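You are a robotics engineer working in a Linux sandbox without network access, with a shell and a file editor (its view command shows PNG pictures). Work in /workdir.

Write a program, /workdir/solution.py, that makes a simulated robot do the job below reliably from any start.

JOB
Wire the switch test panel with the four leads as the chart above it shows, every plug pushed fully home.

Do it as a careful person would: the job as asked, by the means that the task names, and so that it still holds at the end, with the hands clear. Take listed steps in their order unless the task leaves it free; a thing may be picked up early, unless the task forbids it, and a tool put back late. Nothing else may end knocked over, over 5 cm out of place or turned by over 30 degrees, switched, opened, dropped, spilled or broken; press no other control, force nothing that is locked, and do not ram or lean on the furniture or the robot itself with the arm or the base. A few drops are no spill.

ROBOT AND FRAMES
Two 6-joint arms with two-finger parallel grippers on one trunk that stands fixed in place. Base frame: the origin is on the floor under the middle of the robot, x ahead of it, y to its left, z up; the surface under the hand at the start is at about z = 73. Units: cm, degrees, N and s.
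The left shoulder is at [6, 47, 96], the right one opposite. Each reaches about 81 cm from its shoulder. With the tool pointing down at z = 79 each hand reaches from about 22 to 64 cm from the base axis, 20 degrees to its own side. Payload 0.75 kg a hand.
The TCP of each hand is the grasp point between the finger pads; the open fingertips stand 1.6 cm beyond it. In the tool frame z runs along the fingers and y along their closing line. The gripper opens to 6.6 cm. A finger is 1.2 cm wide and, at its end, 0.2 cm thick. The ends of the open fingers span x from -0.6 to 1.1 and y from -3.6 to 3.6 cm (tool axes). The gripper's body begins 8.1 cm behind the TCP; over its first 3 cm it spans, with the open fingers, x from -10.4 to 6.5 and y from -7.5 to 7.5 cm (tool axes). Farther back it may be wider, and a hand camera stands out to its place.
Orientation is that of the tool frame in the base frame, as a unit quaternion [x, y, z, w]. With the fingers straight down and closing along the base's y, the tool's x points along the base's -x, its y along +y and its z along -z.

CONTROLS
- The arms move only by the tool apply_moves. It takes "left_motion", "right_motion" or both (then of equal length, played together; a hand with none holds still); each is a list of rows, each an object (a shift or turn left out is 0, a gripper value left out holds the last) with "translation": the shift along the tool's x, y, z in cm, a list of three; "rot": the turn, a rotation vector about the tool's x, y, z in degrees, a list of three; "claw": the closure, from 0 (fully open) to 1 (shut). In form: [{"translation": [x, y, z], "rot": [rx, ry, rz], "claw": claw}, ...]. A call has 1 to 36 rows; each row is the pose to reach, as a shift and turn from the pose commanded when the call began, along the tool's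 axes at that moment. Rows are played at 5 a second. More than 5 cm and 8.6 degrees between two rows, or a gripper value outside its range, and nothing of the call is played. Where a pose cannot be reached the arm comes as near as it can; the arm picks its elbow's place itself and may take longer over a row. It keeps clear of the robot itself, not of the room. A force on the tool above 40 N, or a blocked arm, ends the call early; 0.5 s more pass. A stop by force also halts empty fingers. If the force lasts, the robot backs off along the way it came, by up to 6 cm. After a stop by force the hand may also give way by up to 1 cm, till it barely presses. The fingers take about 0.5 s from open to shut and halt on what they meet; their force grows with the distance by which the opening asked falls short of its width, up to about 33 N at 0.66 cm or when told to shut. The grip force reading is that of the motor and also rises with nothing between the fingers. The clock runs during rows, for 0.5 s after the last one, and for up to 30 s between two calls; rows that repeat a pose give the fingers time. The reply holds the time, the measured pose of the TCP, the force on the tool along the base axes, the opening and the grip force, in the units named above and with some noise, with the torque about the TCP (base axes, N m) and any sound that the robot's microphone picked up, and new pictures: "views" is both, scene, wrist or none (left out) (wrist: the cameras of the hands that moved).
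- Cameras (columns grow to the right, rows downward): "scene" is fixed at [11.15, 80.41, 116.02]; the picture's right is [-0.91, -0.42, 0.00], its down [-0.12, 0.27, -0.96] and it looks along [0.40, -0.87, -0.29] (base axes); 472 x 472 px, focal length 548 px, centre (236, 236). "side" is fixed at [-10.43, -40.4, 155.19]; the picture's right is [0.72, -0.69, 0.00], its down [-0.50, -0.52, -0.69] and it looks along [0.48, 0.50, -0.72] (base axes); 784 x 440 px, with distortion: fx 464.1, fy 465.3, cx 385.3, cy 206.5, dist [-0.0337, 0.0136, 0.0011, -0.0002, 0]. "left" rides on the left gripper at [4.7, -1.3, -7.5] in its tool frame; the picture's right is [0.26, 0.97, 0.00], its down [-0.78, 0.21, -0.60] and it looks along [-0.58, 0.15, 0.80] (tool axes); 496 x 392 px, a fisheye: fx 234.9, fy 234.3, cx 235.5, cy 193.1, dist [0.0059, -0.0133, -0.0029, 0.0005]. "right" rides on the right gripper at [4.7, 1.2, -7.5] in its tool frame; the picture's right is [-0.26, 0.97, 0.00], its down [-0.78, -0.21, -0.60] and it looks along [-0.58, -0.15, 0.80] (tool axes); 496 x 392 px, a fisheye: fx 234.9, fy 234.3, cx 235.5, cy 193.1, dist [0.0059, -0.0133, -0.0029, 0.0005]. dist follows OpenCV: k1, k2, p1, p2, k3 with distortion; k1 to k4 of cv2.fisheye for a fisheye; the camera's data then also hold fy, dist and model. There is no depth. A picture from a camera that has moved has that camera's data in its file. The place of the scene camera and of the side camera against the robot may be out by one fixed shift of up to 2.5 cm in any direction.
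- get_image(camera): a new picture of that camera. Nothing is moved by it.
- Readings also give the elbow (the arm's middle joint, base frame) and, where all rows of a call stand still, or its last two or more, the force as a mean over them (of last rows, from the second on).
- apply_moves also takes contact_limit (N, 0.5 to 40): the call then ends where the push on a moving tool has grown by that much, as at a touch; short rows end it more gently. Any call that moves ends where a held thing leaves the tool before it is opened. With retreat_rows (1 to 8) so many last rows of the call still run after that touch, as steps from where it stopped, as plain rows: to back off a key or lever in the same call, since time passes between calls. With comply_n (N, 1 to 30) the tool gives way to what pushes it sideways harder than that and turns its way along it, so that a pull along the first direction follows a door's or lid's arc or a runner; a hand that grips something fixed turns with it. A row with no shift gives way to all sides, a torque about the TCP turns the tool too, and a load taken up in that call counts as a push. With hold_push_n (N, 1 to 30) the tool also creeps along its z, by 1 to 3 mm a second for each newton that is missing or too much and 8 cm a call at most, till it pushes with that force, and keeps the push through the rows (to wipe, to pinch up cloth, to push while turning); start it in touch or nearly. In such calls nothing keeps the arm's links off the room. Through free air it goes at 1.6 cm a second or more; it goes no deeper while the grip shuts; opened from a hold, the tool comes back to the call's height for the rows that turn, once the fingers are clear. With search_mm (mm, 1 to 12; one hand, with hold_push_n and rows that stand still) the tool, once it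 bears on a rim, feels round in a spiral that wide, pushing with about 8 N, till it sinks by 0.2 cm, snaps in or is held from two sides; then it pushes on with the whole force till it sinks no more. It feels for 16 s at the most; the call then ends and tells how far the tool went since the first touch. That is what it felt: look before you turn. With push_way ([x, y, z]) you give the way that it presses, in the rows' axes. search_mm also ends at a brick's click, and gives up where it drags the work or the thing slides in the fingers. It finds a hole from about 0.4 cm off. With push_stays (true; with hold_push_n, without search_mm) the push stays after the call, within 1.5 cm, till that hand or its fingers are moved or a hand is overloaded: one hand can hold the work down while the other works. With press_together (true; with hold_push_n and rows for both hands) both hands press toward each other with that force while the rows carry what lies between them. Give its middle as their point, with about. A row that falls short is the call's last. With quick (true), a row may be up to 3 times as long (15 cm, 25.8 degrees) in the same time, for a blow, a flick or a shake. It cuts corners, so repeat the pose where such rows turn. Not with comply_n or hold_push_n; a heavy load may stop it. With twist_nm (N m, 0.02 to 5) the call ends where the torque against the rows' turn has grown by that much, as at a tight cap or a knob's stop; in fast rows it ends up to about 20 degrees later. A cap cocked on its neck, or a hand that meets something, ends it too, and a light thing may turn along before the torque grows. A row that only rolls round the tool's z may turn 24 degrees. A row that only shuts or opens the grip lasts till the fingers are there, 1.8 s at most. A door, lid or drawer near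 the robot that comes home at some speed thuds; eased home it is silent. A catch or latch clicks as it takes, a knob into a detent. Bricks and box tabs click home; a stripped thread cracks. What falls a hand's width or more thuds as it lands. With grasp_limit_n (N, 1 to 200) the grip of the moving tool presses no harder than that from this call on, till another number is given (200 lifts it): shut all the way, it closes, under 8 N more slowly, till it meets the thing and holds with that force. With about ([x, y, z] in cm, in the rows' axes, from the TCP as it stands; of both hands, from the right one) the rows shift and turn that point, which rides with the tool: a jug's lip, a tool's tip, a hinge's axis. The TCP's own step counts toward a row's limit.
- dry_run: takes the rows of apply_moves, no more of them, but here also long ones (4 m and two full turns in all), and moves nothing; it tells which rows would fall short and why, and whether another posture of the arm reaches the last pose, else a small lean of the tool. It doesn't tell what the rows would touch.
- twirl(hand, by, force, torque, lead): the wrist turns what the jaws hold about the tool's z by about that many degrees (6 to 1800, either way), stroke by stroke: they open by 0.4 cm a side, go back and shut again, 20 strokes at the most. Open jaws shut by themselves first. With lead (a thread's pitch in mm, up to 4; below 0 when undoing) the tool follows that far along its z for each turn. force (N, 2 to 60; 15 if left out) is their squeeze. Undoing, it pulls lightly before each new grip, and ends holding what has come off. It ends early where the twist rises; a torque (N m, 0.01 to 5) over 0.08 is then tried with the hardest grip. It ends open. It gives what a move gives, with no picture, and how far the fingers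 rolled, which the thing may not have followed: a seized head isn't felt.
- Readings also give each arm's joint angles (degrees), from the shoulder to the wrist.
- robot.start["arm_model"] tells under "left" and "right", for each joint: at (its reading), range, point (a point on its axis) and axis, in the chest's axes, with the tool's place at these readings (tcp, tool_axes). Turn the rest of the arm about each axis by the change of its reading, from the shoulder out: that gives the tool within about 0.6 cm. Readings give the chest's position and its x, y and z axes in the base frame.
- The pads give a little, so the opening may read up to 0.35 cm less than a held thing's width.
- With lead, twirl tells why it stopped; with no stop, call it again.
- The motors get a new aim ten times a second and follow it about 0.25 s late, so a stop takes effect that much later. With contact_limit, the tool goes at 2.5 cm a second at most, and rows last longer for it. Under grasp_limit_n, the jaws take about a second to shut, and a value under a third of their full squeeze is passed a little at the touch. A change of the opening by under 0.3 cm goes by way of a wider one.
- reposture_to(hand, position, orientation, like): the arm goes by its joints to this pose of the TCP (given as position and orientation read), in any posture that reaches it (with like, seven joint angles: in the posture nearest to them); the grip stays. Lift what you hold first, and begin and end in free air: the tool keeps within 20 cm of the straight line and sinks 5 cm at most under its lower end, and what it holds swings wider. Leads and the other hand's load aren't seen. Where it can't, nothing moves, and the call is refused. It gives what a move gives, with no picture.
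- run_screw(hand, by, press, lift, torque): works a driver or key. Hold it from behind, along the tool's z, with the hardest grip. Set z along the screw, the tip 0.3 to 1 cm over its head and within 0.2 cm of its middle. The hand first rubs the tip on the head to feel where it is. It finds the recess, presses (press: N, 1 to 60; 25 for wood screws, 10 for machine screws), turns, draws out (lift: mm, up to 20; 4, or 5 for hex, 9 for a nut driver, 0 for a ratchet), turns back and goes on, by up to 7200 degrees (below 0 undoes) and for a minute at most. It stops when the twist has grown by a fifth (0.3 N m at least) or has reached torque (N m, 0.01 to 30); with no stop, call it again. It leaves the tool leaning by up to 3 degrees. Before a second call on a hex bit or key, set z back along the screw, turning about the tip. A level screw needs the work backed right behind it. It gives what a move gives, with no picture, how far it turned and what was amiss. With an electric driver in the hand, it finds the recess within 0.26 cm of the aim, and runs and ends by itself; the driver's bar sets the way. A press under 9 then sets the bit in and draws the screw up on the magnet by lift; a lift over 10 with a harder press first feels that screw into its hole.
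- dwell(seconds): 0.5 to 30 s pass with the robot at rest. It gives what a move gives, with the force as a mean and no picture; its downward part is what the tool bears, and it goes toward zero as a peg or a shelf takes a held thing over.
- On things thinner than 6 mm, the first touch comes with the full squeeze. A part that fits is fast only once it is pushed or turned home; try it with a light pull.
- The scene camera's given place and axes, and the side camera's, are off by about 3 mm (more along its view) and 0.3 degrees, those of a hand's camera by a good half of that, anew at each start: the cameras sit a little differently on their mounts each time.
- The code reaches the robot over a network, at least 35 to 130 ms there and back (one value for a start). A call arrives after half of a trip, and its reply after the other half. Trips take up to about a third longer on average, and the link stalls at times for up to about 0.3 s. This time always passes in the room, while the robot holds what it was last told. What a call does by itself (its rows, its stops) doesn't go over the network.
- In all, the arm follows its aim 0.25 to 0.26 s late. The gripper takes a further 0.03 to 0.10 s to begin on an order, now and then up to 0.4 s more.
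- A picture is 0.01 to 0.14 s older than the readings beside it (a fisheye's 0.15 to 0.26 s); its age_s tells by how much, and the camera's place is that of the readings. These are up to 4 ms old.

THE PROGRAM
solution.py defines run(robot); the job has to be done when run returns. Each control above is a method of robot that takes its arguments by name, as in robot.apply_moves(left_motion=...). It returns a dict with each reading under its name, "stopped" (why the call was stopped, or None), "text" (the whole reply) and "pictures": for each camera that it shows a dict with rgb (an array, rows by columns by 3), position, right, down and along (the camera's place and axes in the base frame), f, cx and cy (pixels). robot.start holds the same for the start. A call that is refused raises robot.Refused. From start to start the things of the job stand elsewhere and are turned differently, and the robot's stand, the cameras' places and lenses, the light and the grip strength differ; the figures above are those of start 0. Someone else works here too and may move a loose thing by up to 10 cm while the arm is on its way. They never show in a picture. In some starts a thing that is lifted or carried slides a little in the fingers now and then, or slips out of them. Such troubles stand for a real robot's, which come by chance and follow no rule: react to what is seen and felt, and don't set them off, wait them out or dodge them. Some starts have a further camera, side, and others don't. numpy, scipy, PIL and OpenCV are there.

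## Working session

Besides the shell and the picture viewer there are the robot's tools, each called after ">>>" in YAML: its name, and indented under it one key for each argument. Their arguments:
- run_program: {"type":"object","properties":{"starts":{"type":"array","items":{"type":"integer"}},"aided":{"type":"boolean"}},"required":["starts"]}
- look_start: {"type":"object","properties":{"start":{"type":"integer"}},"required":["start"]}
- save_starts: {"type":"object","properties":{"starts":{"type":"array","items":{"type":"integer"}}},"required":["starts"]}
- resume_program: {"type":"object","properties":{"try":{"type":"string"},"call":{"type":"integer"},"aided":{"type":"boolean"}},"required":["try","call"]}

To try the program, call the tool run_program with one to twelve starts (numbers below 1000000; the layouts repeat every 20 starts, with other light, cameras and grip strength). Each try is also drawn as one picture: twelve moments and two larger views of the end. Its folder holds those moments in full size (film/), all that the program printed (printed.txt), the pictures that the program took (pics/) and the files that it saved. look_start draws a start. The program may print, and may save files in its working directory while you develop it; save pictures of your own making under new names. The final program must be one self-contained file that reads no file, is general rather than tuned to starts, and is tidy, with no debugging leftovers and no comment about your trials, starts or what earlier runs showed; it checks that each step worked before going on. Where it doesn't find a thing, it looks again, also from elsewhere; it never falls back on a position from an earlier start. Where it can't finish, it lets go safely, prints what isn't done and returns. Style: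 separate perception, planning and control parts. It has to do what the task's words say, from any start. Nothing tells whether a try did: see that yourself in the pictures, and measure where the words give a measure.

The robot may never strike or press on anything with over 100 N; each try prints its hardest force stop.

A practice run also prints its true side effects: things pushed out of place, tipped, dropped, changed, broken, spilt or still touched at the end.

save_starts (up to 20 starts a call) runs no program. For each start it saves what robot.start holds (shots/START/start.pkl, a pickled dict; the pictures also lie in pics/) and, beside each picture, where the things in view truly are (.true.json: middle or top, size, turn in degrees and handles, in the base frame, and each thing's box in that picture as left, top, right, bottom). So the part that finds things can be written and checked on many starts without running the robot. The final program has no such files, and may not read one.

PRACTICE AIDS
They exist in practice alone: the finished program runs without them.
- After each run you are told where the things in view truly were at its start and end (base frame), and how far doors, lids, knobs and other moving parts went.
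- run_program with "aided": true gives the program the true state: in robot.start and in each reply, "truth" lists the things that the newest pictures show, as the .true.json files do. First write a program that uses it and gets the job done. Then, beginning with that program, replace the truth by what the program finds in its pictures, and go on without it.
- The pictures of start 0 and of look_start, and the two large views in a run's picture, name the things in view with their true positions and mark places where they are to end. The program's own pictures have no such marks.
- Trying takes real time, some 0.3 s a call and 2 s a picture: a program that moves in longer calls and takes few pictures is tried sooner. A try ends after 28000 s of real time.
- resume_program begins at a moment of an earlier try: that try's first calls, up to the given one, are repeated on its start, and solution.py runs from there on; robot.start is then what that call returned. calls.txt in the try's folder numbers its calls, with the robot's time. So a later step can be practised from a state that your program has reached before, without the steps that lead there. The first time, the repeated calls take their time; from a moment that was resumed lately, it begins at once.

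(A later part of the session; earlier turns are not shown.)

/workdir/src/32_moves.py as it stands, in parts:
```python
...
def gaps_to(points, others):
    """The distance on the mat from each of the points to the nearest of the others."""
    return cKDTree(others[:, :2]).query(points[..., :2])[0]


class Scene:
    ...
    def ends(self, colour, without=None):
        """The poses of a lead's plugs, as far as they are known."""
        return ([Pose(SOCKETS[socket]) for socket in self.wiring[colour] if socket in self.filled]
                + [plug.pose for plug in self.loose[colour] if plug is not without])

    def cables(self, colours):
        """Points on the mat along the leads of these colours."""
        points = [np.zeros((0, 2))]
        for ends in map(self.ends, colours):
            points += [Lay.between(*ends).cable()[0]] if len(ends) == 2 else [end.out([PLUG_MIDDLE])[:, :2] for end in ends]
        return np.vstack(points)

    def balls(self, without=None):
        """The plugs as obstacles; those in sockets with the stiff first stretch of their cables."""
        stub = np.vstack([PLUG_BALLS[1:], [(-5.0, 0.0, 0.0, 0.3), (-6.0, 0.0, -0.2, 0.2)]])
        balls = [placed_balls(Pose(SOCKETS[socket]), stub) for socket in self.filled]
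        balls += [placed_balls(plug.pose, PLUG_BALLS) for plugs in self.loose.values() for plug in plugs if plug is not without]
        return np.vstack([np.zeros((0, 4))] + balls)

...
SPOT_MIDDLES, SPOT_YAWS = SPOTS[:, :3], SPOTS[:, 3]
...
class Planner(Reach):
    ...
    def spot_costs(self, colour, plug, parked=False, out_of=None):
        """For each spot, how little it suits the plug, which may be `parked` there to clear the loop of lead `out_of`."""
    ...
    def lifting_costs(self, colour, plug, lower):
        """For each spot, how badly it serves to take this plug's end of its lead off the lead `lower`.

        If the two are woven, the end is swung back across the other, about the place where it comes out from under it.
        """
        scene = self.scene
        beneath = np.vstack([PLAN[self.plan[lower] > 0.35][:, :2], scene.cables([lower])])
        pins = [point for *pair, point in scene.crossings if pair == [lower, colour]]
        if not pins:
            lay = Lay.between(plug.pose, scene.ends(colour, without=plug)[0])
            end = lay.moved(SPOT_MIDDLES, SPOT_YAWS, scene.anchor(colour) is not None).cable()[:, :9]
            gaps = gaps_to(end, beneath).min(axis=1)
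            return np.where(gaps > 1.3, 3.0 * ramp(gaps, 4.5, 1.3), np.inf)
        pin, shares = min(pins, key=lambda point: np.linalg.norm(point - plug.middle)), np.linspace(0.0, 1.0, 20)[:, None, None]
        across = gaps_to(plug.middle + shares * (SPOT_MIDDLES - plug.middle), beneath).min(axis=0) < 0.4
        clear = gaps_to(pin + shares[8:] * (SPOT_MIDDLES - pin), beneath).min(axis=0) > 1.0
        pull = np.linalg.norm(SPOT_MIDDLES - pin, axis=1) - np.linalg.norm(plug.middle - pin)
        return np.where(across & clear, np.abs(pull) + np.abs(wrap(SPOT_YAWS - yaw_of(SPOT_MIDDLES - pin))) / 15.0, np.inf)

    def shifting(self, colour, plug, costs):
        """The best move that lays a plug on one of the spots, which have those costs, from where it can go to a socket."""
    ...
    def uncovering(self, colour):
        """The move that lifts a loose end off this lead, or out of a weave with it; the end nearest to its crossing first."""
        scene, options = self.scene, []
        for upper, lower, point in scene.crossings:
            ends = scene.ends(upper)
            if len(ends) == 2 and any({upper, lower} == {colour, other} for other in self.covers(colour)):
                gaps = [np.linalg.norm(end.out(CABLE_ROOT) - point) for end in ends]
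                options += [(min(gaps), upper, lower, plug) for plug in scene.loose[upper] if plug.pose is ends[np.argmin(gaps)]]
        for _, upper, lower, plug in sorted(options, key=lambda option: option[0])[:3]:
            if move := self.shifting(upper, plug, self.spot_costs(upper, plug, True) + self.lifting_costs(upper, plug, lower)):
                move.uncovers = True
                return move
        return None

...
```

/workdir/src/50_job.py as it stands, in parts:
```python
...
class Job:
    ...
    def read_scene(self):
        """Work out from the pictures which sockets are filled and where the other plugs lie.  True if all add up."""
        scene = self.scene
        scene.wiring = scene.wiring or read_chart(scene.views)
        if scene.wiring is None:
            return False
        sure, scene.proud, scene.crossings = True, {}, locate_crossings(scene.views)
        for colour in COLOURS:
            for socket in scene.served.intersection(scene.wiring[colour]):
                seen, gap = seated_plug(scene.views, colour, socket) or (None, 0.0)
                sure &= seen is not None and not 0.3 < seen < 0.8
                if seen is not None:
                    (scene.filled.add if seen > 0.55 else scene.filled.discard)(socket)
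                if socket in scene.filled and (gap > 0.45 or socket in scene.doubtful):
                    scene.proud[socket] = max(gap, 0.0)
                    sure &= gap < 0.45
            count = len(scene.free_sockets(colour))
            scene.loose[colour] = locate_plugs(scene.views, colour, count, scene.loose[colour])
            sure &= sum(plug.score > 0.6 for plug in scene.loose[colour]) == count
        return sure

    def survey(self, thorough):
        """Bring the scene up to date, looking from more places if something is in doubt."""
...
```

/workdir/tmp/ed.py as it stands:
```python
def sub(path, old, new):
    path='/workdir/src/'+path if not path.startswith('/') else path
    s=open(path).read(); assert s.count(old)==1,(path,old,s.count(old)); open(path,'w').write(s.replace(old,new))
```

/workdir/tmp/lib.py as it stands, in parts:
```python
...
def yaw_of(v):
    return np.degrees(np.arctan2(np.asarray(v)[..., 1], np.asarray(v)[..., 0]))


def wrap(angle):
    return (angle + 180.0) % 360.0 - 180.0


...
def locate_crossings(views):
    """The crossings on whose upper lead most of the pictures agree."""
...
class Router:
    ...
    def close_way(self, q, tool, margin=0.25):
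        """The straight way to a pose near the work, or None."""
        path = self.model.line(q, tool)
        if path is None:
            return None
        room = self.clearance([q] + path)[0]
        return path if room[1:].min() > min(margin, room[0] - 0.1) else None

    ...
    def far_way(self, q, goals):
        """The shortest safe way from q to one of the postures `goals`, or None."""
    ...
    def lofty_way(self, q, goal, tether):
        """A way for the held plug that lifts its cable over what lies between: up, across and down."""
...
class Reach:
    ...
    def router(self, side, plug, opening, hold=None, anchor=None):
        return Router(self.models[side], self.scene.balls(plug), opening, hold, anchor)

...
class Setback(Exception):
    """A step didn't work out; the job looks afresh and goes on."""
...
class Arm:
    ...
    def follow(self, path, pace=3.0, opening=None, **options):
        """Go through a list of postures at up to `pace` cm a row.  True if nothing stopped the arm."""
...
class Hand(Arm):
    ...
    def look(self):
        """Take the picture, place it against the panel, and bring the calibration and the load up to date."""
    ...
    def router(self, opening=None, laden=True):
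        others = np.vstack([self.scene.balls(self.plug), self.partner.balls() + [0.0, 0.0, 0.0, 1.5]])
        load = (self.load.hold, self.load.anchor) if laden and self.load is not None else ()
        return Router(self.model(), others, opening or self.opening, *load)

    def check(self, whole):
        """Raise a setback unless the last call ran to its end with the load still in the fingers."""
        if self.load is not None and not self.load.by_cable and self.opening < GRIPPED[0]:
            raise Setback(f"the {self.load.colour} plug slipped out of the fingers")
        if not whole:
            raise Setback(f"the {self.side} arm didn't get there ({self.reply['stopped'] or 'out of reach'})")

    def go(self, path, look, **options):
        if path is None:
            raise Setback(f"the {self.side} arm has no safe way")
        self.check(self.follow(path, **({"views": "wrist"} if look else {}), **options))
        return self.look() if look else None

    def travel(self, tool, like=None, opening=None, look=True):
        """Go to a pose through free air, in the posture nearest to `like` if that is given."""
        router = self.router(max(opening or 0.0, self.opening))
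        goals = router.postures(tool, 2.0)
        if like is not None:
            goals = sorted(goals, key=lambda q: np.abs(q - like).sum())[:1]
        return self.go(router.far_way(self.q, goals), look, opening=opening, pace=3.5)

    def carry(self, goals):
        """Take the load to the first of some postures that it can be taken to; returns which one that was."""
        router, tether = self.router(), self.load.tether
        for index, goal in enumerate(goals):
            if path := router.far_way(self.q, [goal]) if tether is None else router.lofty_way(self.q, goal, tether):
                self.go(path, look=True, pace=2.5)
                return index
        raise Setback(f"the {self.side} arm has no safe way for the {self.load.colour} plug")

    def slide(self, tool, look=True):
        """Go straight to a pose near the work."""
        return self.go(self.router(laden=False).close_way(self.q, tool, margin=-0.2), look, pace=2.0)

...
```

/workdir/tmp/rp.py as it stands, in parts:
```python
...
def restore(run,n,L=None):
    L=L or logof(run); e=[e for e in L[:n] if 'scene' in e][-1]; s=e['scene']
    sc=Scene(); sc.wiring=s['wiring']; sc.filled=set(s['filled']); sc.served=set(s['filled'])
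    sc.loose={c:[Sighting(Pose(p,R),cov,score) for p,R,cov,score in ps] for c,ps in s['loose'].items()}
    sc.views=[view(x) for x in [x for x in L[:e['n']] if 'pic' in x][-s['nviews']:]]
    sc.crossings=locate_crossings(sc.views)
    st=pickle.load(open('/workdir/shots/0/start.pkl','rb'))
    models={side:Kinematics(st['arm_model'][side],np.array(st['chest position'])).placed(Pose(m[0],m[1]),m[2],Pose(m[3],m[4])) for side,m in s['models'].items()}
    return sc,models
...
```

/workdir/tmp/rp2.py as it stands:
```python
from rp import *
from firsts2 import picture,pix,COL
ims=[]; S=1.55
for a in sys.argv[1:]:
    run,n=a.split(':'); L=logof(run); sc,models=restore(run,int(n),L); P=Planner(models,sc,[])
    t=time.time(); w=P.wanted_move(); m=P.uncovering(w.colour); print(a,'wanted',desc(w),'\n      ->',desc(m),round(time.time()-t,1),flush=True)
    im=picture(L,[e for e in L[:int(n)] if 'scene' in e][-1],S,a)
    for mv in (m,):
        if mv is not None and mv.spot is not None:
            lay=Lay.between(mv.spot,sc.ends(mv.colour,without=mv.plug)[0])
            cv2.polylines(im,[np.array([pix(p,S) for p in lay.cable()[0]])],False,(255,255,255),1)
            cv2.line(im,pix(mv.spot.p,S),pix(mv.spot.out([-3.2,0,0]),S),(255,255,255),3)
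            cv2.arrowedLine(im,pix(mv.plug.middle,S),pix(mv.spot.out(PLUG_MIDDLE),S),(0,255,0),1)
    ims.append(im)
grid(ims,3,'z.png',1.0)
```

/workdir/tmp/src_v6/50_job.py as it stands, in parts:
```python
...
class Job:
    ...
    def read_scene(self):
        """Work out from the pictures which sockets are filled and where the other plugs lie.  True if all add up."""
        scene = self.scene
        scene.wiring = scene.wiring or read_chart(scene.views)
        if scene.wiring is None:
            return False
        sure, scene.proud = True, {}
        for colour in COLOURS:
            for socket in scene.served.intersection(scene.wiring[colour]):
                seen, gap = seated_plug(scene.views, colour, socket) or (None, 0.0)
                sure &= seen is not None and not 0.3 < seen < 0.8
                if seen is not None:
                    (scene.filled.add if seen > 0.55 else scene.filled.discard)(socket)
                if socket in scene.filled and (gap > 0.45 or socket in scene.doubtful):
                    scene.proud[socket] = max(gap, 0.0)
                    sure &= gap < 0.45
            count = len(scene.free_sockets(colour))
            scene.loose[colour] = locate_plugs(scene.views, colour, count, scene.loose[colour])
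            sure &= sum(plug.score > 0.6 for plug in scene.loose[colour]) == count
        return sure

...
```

View /workdir/tmp/z.png

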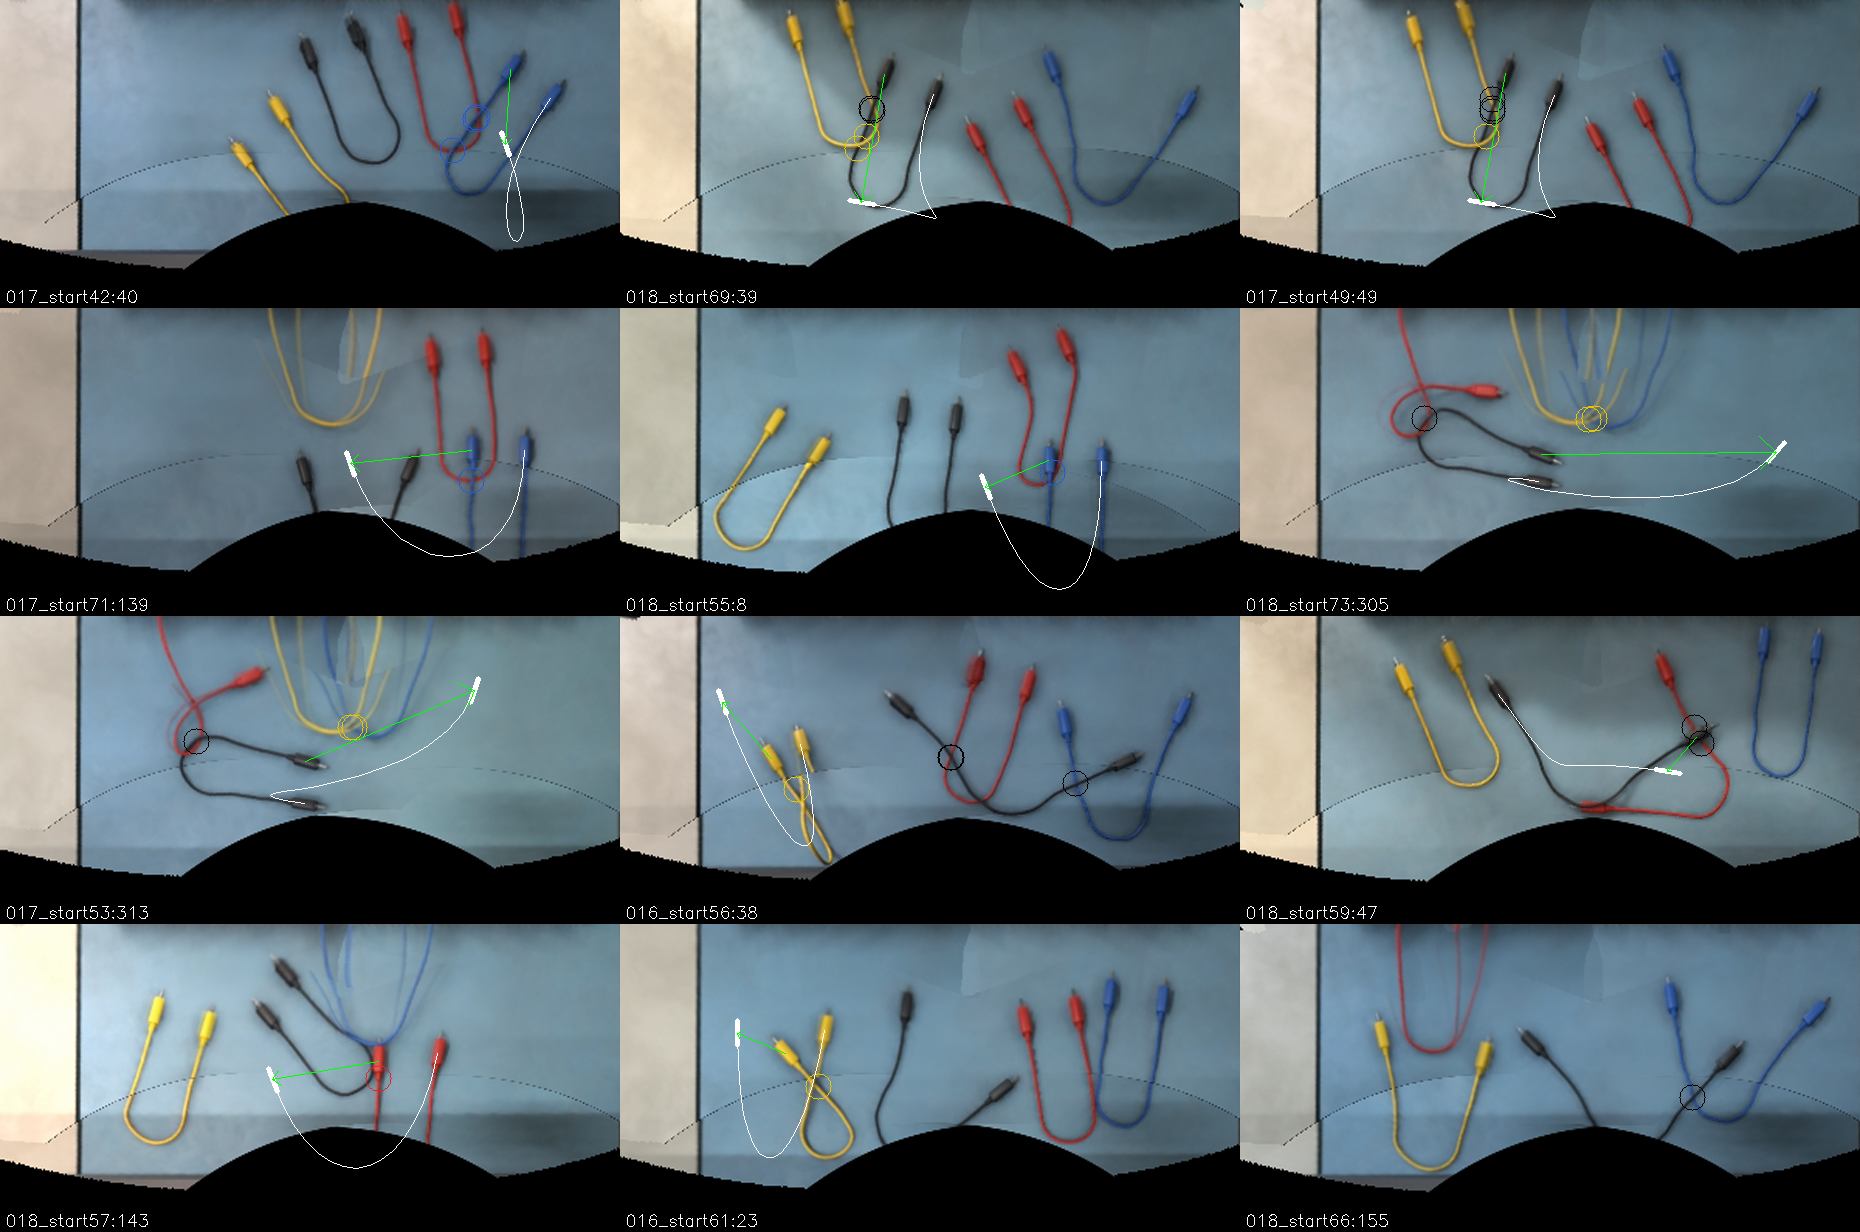

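```bash
cd /workdir/tmp && python3 - <<'EOF'
from ed import sub
sub('32_moves.py','''        pull = np.linalg.norm(SPOT_MIDDLES - pin, axis=1) - np.linalg.norm(plug.middle - pin)
        return np.where(across & clear, np.abs(pull) + np.abs(wrap(SPOT_YAWS - yaw_of(SPOT_MIDDLES - pin))) / 15.0, np.inf)
''','''        end, was = SPOT_MIDDLES - pin, plug.middle - pin
        costs = np.abs(np.linalg.norm(end, axis=1) - np.linalg.norm(was)) + np.abs(wrap(SPOT_YAWS - yaw_of(end))) / 15.0
        return np.where(across & clear & (end @ was > 0.0), costs, np.inf)
''')
sub('32_moves.py','''    def balls(self, without=None):
''','''    def passes(self, colour, point):
        """Whether a lead runs near a point of the mat."""
        return bool(self.ends(colour)) and gaps_to(point, self.cables([colour])) < 6.0

    def balls(self, without=None):
''')
sub('50_job.py','''        sure, scene.proud, scene.crossings = True, {}, locate_crossings(scene.views)
''','''        sure, scene.proud = True, {}
''')
sub('50_job.py','''            sure &= sum(plug.score > 0.6 for plug in scene.loose[colour]) == count
''','''            sure &= sum(plug.score > 0.6 for plug in scene.loose[colour]) == count
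        scene.crossings = [(upper, lower, point) for upper, lower, point in locate_crossings(scene.views)
                           if scene.passes(upper, point) and scene.passes(lower, point)]
''')
sub('/workdir/tmp/rp.py','''sc.crossings=locate_crossings(sc.views)''','''sc.crossings=[c for c in locate_crossings(sc.views) if sc.passes(c[0],c[2]) and sc.passes(c[1],c[2])]''')
EOF
cd .. && ./build.sh tmp/hook.py && cd tmp && python3 rp2.py 018_start69:39 017_start49:49 017_start71:139 016_start56:38 016_start61:23 016_start50:17 017_start52:8 018_start55:133 018_start55:319
```

```text
018_start69:39 wanted black [-12.65   4.73] -21 left tilt 40  open 3.2    cost 7.2 -> (array([-17.5, -16. ]), -60) 
      -> black [-10.02  11.01] -22 left tilt 40  open 3.2   UNCOVER cost 11.9 -> (array([-11.5,  18. ]), 20) 3.7
017_start49:49 wanted black [-12.66   4.66] -23 left tilt 40  open 3.2    cost 7.1 -> (array([-17.5, -16. ]), -60) 
      -> black [-9.92 10.9 ] -24 left tilt 40  open 3.2   UNCOVER cost 11.7 -> (array([-11.5,  18. ]), 20) 3.4
017_start71:139 wanted red [ -6.71 -10.52] 7 right tilt 40  open 3.2    cost 8.0 -> (array([-26.5,  16. ]), 80) 
      -> blue [-18.76 -15.63] 0 right tilt 40  open 3.2   UNCOVER cost 3.5 -> (array([-20.5,   0. ]), 20) 3.9
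016_start56:38 wanted black [-12.08   8.9 ] 51 left tilt 40  open 3.2    cost 4.9 -> 6 
      -> none 1.7
016_start61:23 wanted black [-11.15   8.28] -8 left tilt 40  open 3.2    cost 2.5 -> (array([-19.,   8.]), 0) 
      -> none 2.1
016_start50:17 wanted yellow [-11.21  22.6 ] -18 left tilt 40  open 3.2    cost 2.0 -> (array([-16.,  12.]), -20) 
      -> none 2.6
017_start52:8 wanted blue [ -8.93 -24.26] -27 right tilt 40  open 3.2    cost 3.0 -> (array([-19., -10.]), 20) 
      -> none 2.4
018_start55:133 wanted red [-8.46 -4.03] 4 right tilt 40  open 3.2    cost 6.5 -> (array([-23.5,  12. ]), 40) 
      -> blue [-18.9  -8.8] -20 right tilt 5  open 3.2  CABLE UNCOVER cost 21.4 -> (array([ -8.5, -10. ]), -20) 4.6
018_start55:319 wanted red [-17.13   3.36] -49 left tilt 40  open 3.2 FOULED   cost 5.3 -> 1 
      -> blue [-16.89  -4.35] -71 left tilt 33  open 3.2   UNCOVER cost 2.9 -> (array([-25.,  18.]), 40) 2.4
```

View /workdir/tmp/z.png

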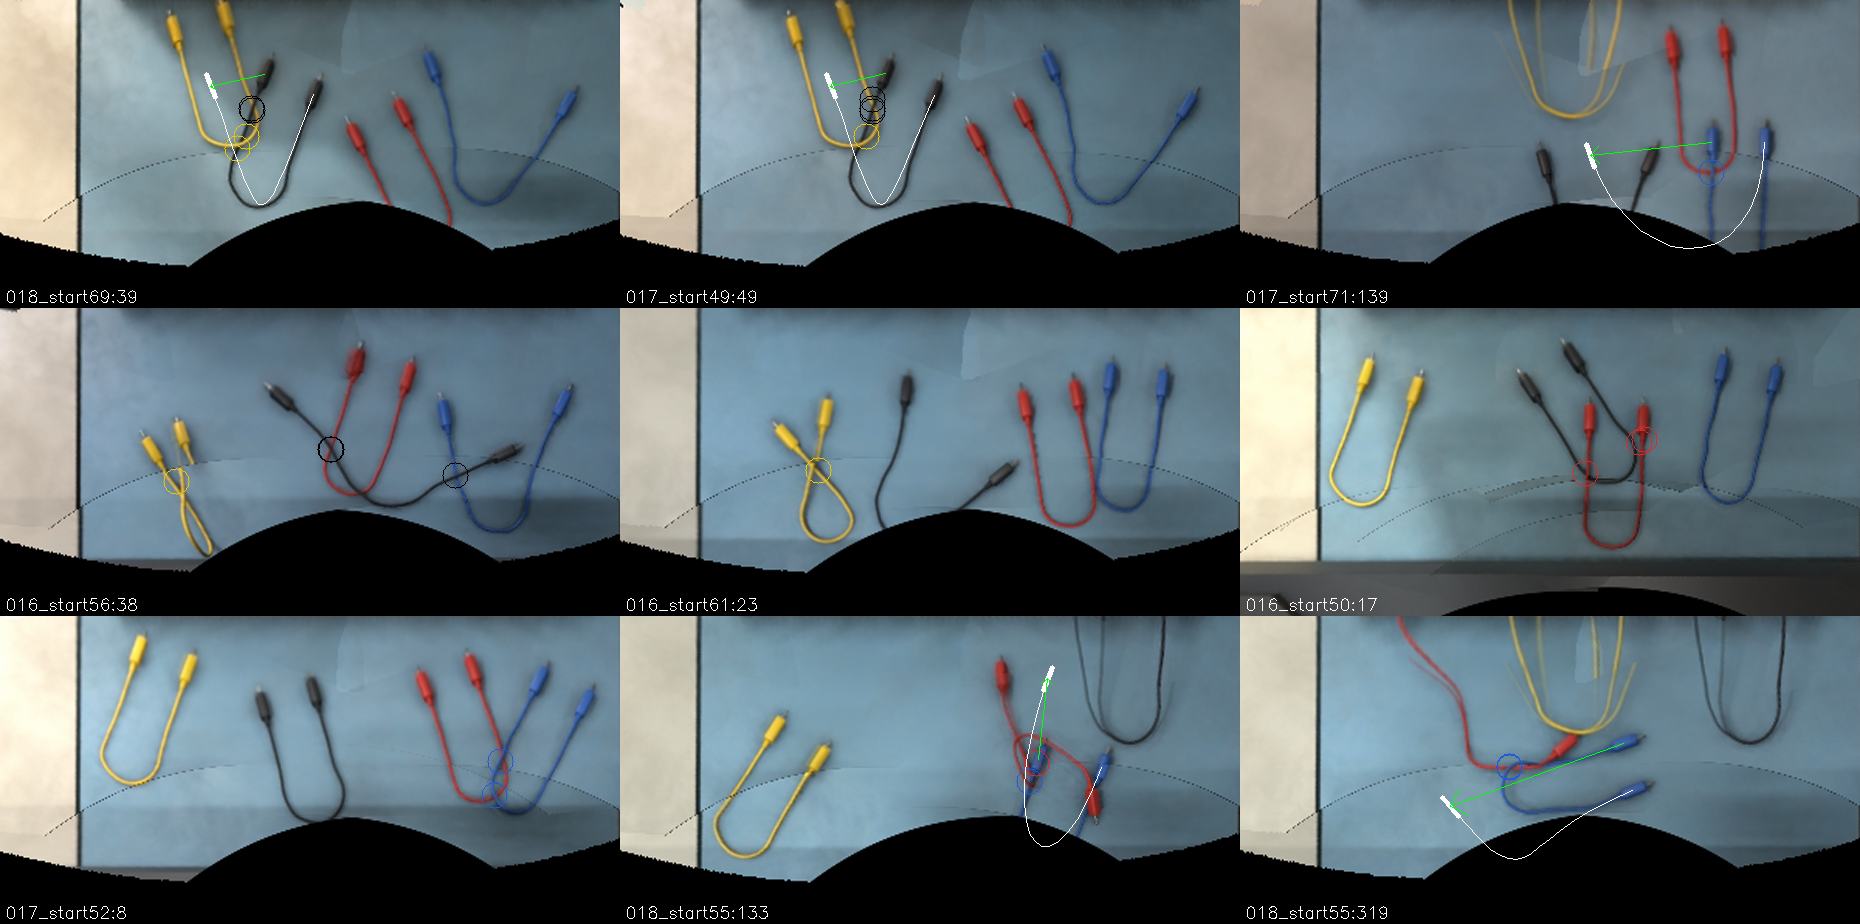

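```bash
cd /workdir/tmp && python3 - <<'EOF'
from ed import sub
sub('32_moves.py','''            if move := self.shifting(upper, plug, self.spot_costs(upper, plug, True) + self.lifting_costs(upper, plug, lower)):
                move.uncovers = True
''','''            move = self.shifting(upper, plug, self.spot_costs(upper, plug, True) + self.lifting_costs(upper, plug, lower))
            if move is not None and move.cost < 16.0:
                move.uncovers = True
''')
EOF
cd .. && ./build.sh tmp/hook.py && grep -h SETBACK runs/01[678]*/notes.txt | sed 's/^\[[0-9]*\] //' | sed 's/red\|yellow\|blue\|black/C/; s/left\|right/S/' | sort | uniq -c | sort -rn; grep -h "withdraw" runs/01[678]*/notes.txt | sed 's/^\[[0-9]*\] //' | sort | uniq -c; cat runs/01[678]*/printed.txt | sort | uniq -c | sort -rn | head -30
```

```text
     13 SETBACK the S arm didn't get there (out of reach) 
      5 SETBACK the C plug is no longer where it was 
      3 SETBACK the S arm has no safe way 
      3 SETBACK the C plug slipped out of the fingers 
      2 SETBACK the C plug didn't go in 
      1 SETBACK the S arm didn't get there (stopped in row 7 (left hand): the force on the tool passed its limit at 40 N (the readings are from after the stop); the commanded pose is now the measuC one) 
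      1 SETBACK the S arm didn't get there (stopped in row 23 (left hand): the force on the tool passed its limit at 40 N (the readings are from after the stop); the commanded pose is now the measuC one) 
      4   withdraw the black plug is no longer where it was
      1   withdraw the blue plug is no longer where it was
      5   withdraw the left arm didn't get there (out of reach)
      1   withdraw the left arm has no safe way
      1   withdraw the right arm didn't get there (out of reach)
      1   withdraw the right arm has no safe way
      1   withdraw the yellow plug slipped out of the fingers
     23 All four leads are plugged in as the chart shows.
     10 Trying again: the left arm didn't get there (out of reach).
      5 Trying again: the right arm didn't get there (out of reach).
      4 Trying again: the black plug is no longer where it was.
      2 Trying again: the left arm has no safe way.
      1 Trying again: the yellow plug slipped out of the fingers.
      1 Trying again: the right arm has no safe way.
      1 Trying again: the red plug didn't go in.
      1 Trying again: the left arm didn't get there (stopped in row 7 (left hand): the force on the tool passed its limit at 40 N (the readings are from after the stop); the commanded pose is now the measured one).
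      1 Trying again: the left arm didn't get there (stopped in row 23 (left hand): the force on the tool passed its limit at 40 N (the readings are from after the stop); the commanded pose is now the measured one).
      1 Trying again: the blue plug slipped out of the fingers.
      1 Trying again: the blue plug is no longer where it was.
      1 Trying again: the black plug slipped out of the fingers.
      1 Trying again: the black plug didn't go in.
      1 Stopped: no way was found to the remaining plugs.
      1 Not done: 1 yellow plug(s) not plugged in
```

```bash
cd /workdir && for f in runs/01[678]*/notes.txt; do grep -B3 "SETBACK.*out of reach" $f | cut -c1-420 | sed "s|^|$(basename $(dirname $f)) |" | grep -v "inhand\|   plug\|^.* --$"; done | head -70; cat src/30_kinematics.py
```

```text
016_start56 [421]    short True [ 1.61  4.   -2.81 -4.    4.    4.  ]
016_start56 [422]    ! ["right hand out of reach, approached as far as the arm can: row 1 (row 1: the arm can't take that pose from this posture; short by 0.8 cm and 3.0 degrees)"]
016_start56 [422]    short False [ 0.03 -0.06  0.04  4.   -0.06 -4.  ]
016_start56 [422] SETBACK the right arm didn't get there (out of reach) 
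017_start52 [414] MOVE t=1521 blue [-17.7  -10.24] 75 right tilt 40  open 3.2   cost 3.7 -> 3
017_start52 [415]    ! ["right hand out of reach, approached as far as the arm can: row 13 (row 13: the arm can't take that pose from this posture; short by 2.5 cm and 6.0 degrees)"]
017_start52 [415]    short False [-0.01  0.06  0.03 -4.   -0.    4.  ]
017_start52 [415] SETBACK the right arm didn't get there (out of reach) 
017_start53 [249] MOVE t=897 red [-25.46  16.62] 93 left tilt 40  open 3.2   cost 2.6 -> 0
017_start53 [250]    ! ["left hand out of reach, approached as far as the arm can: row 14 (row 14: the arm can't take that pose from this posture; short by 1.3 cm and 5.0 degrees)"]
017_start53 [250]    short False [ 0.02  0.01  0.   -1.87 -0.06  1.99]
017_start53 [250] SETBACK the left arm didn't get there (out of reach) 
017_start53 [350] MOVE t=1253 black [-24.58   5.98] -103 left tilt 40  open 3.2   cost 4.4 -> (array([-20.5, -16. ]), -40)
017_start53 [351]    ! ["left hand out of reach, approached as far as the arm can: row 13 (row 13: the arm can't take that pose from this posture; short by 2.6 cm and 7.0 degrees)"]
017_start53 [351]    short False [-0.02 -0.05  0.01  4.    0.05 -4.  ]
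017_start53 [351] SETBACK the left arm didn't get there (out of reach) 
017_start63 [408]    short True [-1.48  4.   -3.07 -4.   -4.    4.  ]
017_start63 [412]    ! ["right hand out of reach, approached as far as the arm can: row 4 (row 4: the arm would meet the robot's body; short by 0.5 cm and 0.0 degrees)"]
017_start63 [412]    short False [0. 0. 0. 0. 0. 0.]
017_start63 [412] SETBACK the right arm didn't get there (out of reach) 
017_start63 [435] MOVE t=1507 blue [-14.13 -29.  ] -40 right tilt 40  open 3.2   cost 3.9 -> 5
017_start63 [436]    ! ["right hand out of reach, approached as far as the arm can: row 20 (row 20: the arm can't take that pose from this posture; short by 0.6 cm and 2.0 degrees)"]
017_start63 [436]    short False [ 0.02  0.01 -0.04 -2.66  0.02  2.64]
017_start63 [436] SETBACK the right arm didn't get there (out of reach) 
018_start45 [293] MOVE t=1329 yellow [-10.85   0.88] -41 left tilt 40  open 3.2   cost 2.3 -> 4
018_start45 [294]    ! ["left hand out of reach, approached as far as the arm can: row 17 (row 17: the arm can't take that pose from this posture; short by 2.0 cm and 5.0 degrees)"]
018_start45 [294]    short False [-0.    0.02  0.03  4.    0.01 -4.  ]
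018_start45 [294] SETBACK the left arm didn't get there (out of reach) 
018_start64 [24] MOVE t=191 yellow [-14.63  26.33] 15 left tilt 40  open 3.2   cost 1.8 -> (array([-17.5,  28. ]), 0)
018_start64 [25]    ! ["left hand out of reach, approached as far as the arm can: row 11 (row 11: the arm can't take that pose from this posture; short by 0.7 cm and 2.0 degrees)"]
018_start64 [25]    short False [0. 0. 0. 0. 0. 0.]
018_start64 [25] SETBACK the left arm didn't get there (out of reach) 
018_start64 [54]   took 1.2 [ 0.09 -0.2   0.15]
018_start64 [55]    ! ["right hand out of reach, approached as far as the arm can: row 21 (row 21: the arm can't take that pose from this posture; short by 1.1 cm and 3.0 degrees)"]
018_start64 [55]    short False [-0.07  0.04 -0.07  1.5   0.01 -1.46]
018_start64 [55] SETBACK the right arm didn't get there (out of reach) 
018_start66 [284] MOVE t=1293 yellow [-17.56  13.85] -15 left tilt 40  open 3.2   cost 3.6 -> (array([-19.,   2.]), -40)
018_start66 [285]    ! ["left hand out of reach, approached as far as the arm can: row 12 (row 12: the arm can't take that pose from this posture; short by 1.5 cm and 4.0 degrees)"]
018_start66 [285]    short False [ 0.03  0.02 -0.03 -4.   -0.04  4.  ]
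018_start66 [285] SETBACK the left arm didn't get there (out of reach) 
018_start67 [298]   took 1.18 [ 0.04 -0.19 -0.32]
018_start67 [299]    ! ["left hand out of reach, approached as far as the arm can: row 35 (row 35: the arm can't take that pose from this posture; short by 1.4 cm and 4.0 degrees)"]
018_start67 [299]    short False [ 0.01  0.06 -0.01 -3.89  0.08  3.88]
018_start67 [299] SETBACK the left arm didn't get there (out of reach) 
018_start67 [548] MOVE t=1920 yellow [-20.01  22.26] 20 left tilt 40  open 3.2   cost 3.5 -> 2
018_start67 [549]    ! ["left hand out of reach, approached as far as the arm can: row 12 (row 12: the arm can't take that pose from this posture; short by 1.1 cm and 3.0 degrees)"]
018_start67 [549]    short False [ 0.05  0.08 -0.02 -4.   -0.03  4.  ]
018_start67 [549] SETBACK the left arm didn't get there (out of reach) 
018_start69 [576] MOVE t=2435 blue [-9.5   1.15] 22 left tilt 40  open 3.2   cost 3.4 -> 3
018_start69 [577]    ! ["left hand out of reach, approached as far as the arm can: row 20 (row 20: the arm can't take that pose from this posture; short by 0.7 cm and 2.0 degrees)"]
018_start69 [577]    short False [-0.04  0.03 -0.03  4.    0.01 -4.  ]
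018_start69 [577] SETBACK the left arm didn't get there (out of reach) 
# ======================================================================================
# Planning: the arms' joints
# ======================================================================================

USED_JOINTS = [0, 1, 3, 4, 5, 6]
JOINT_MARGIN = 5.0


class Kinematics:
    """Swivel, shoulder, elbow and a three-axis wrist, sized from the robot's own arm model.

    As made it gives the poses that the robot reads; `placed` makes one for true poses in the panel frame.
    """

    def __init__(self, model, chest):
        point, at = np.array(model["point"]), np.array(model["at"])
        self.shoulder = point[1] + chest
        self.way = np.sign(model["axis"][0][2])
        upper = point[3] - point[1]
        self.upper = np.linalg.norm(upper)
        self.crank = np.degrees(np.arccos(upper[2] / self.upper)) - at[1]
        self.fore = np.linalg.norm(point[5] - point[3])
        self.hand = np.linalg.norm(model["tcp"] - point[5])
        self.low, self.high = np.array(model["range"])[USED_JOINTS].T
        self.base, self.offsets, self.tip = Pose(), np.zeros(6), Pose()

    def placed(self, base, offsets, tip):
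        other = copy.copy(self)
        other.base, other.offsets, other.tip = base, offsets, tip
        return other

    def links(self, q):
        """Elbow, wrist and the tool's pose."""
        q = q + self.offsets
        swivel = about_z(self.way * q[0])
        forearm = swivel @ about_y(q[1] + q[2])
        axes = forearm @ about_z(self.way * q[3]) @ about_y(q[4]) @ about_z(self.way * q[5])
        elbow = self.shoulder + self.upper * (swivel @ about_y(q[1] + self.crank))[:, 2]
        wrist = elbow + self.fore * forearm[:, 2]
        return self.base.out(elbow), self.base.out(wrist), self.base @ Pose(wrist + self.hand * axes[:, 2], axes) @ self.tip

    def tool(self, q):
        return self.links(q)[2]

    def slopes(self, q, point):
        """How a point that rides with the tool moves, in cm per degree of each joint."""
        own = self.tool(q).into(point)
        return np.array([(self.tool(q + 1e-3 * e).out(own) - point) / 1e-3 for e in np.eye(6)]).T

    def reach(self, wrist):
        """The first three joints for a place of the wrist, or None."""
        v = self.base.into(wrist) - self.shoulder
        d = np.linalg.norm(v)
        if not 10.0 < d < self.upper + self.fore - 0.05:
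            return None
        lean = np.degrees(np.arccos(v[2] / d))
        up = np.degrees(np.arccos((self.upper ** 2 + d ** 2 - self.fore ** 2) / (2.0 * self.upper * d)))
        down = np.degrees(np.arccos((self.fore ** 2 + d ** 2 - self.upper ** 2) / (2.0 * self.fore * d)))
        return np.array([self.way * yaw_of(v), lean - up - self.crank, up + down + self.crank]) - self.offsets[:3]

    def postures(self, tool):
        """Both wrist postures for a tool pose, whether within the joints' ranges or not."""
        flange = tool @ self.tip.inverse()
        arm = self.reach(flange.p - self.hand * flange.R[:, 2])
        if arm is None:
            return []
        swivel, shoulder, elbow = arm + self.offsets[:3]
        m = (self.base.R @ about_z(self.way * swivel) @ about_y(shoulder + elbow)).T @ flange.R
        roll, spin = self.way * yaw_of(m[:, 2]), self.way * yaw_of([-m[2, 0], m[2, 1]])
        bend = np.degrees(np.arccos(np.clip(m[2, 2], -1.0, 1.0)))
        return [np.r_[arm, wrap(np.array(wrist) - self.offsets[3:])]
                for wrist in ([roll, bend, spin], [roll + 180.0, -bend, spin + 180.0])]

    def nearest(self, tool, q):
        """The posture for a tool pose that continues from q, or None."""
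        options = [q + wrap(other - q) for other in self.postures(tool)]
        return min(options, key=lambda other: np.abs(other - q).sum(), default=None)

    def slack(self, q):
        """Degrees to the nearest end of a joint's range; a nearly straight elbow counts as an end."""
        return min((q - self.low).min(), (self.high - q).min(), q[2] - self.crank - 15.0)

    def line(self, q, goal):
        """Postures along the straight way of the tool from q to a pose; None if the joints can't follow it."""
        start = self.tool(q)
        step = start.step_to(goal)
        count = int(max(np.linalg.norm(step[:3]) / 1.0, np.linalg.norm(step[3:]) / 2.5)) + 1
        path = [q]
        for share in np.arange(1, count + 1) / count:
            nxt = self.nearest(start.nudged(step * share), path[-1])
            if nxt is None or self.slack(nxt) < min(1.5, self.slack(q)) or np.abs(nxt - path[-1]).max() > 25.0:
                return None
            path.append(nxt)
        return path[1:]

    def swing(self, q, goal):
        """Postures from q to the posture `goal`: the wrist goes straight while its joints turn evenly."""
        a, b = self.links(q)[1], self.links(goal)[1]
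        count = int(max(np.linalg.norm(b - a) / 1.0, np.abs(goal - q).max() / 3.0)) + 1
        arms = [self.reach(a + (b - a) * k / count) for k in range(1, count + 1)]
        if any(arm is None for arm in arms):
            return None
        return [np.r_[arm, (q + (goal - q) * k / count)[3:]] for k, arm in enumerate(arms, 1)]
```

```bash
cd /workdir/tmp && python3 - <<'EOF'
from ed import sub
sub('41_hand.py','''    def go(self, path, look, **options):
        if path is None:
            raise Setback(f"the {self.side} arm has no safe way")
        self.check(self.follow(path, **({"views": "wrist"} if look else {}), **options))
        return self.look() if look else None
''','''    def go(self, way, look, **options):
        """Follow the path that `way` finds from a posture; should the wrist stray from it, a second one."""
        for _ in range(2):
            if (path := way(self.q)) is None:
                raise Setback(f"the {self.side} arm has no safe way")
            whole = self.follow(path, **({"views": "wrist"} if look else {}), **options)
            if whole or self.reply["stopped"]:
                break
        self.check(whole)
        return self.look() if look else None
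''')
sub('41_hand.py','self.go(router.far_way(self.q, goals), look, opening=opening, pace=3.5)','self.go(lambda q: router.far_way(q, goals), look, opening=opening, pace=3.5)')
sub('41_hand.py','''        for index, goal in enumerate(goals):
            if path := router.far_way(self.q, [goal]) if tether is None else router.lofty_way(self.q, goal, tether):
                self.go(path, look=True, pace=2.5)
                return index
''','''        for index, goal in enumerate(goals):
            def way(q):
                return router.far_way(q, [goal]) if tether is None else router.lofty_way(q, goal, tether)

            if way(self.q):
                self.go(way, look=True, pace=2.5)
                return index
''')
sub('41_hand.py','self.go(self.router(laden=False).close_way(self.q, tool, margin=-0.2), look, pace=2.0)','self.go(lambda q: self.router(laden=False).close_way(q, tool, margin=-0.2), look, pace=2.0)')
EOF
cd .. && ./build.sh tmp/hook.py && python3 -m pyflakes tmp/lib.py 2>&1 | head
```

```text
python3.13: No module named pyflakes
```

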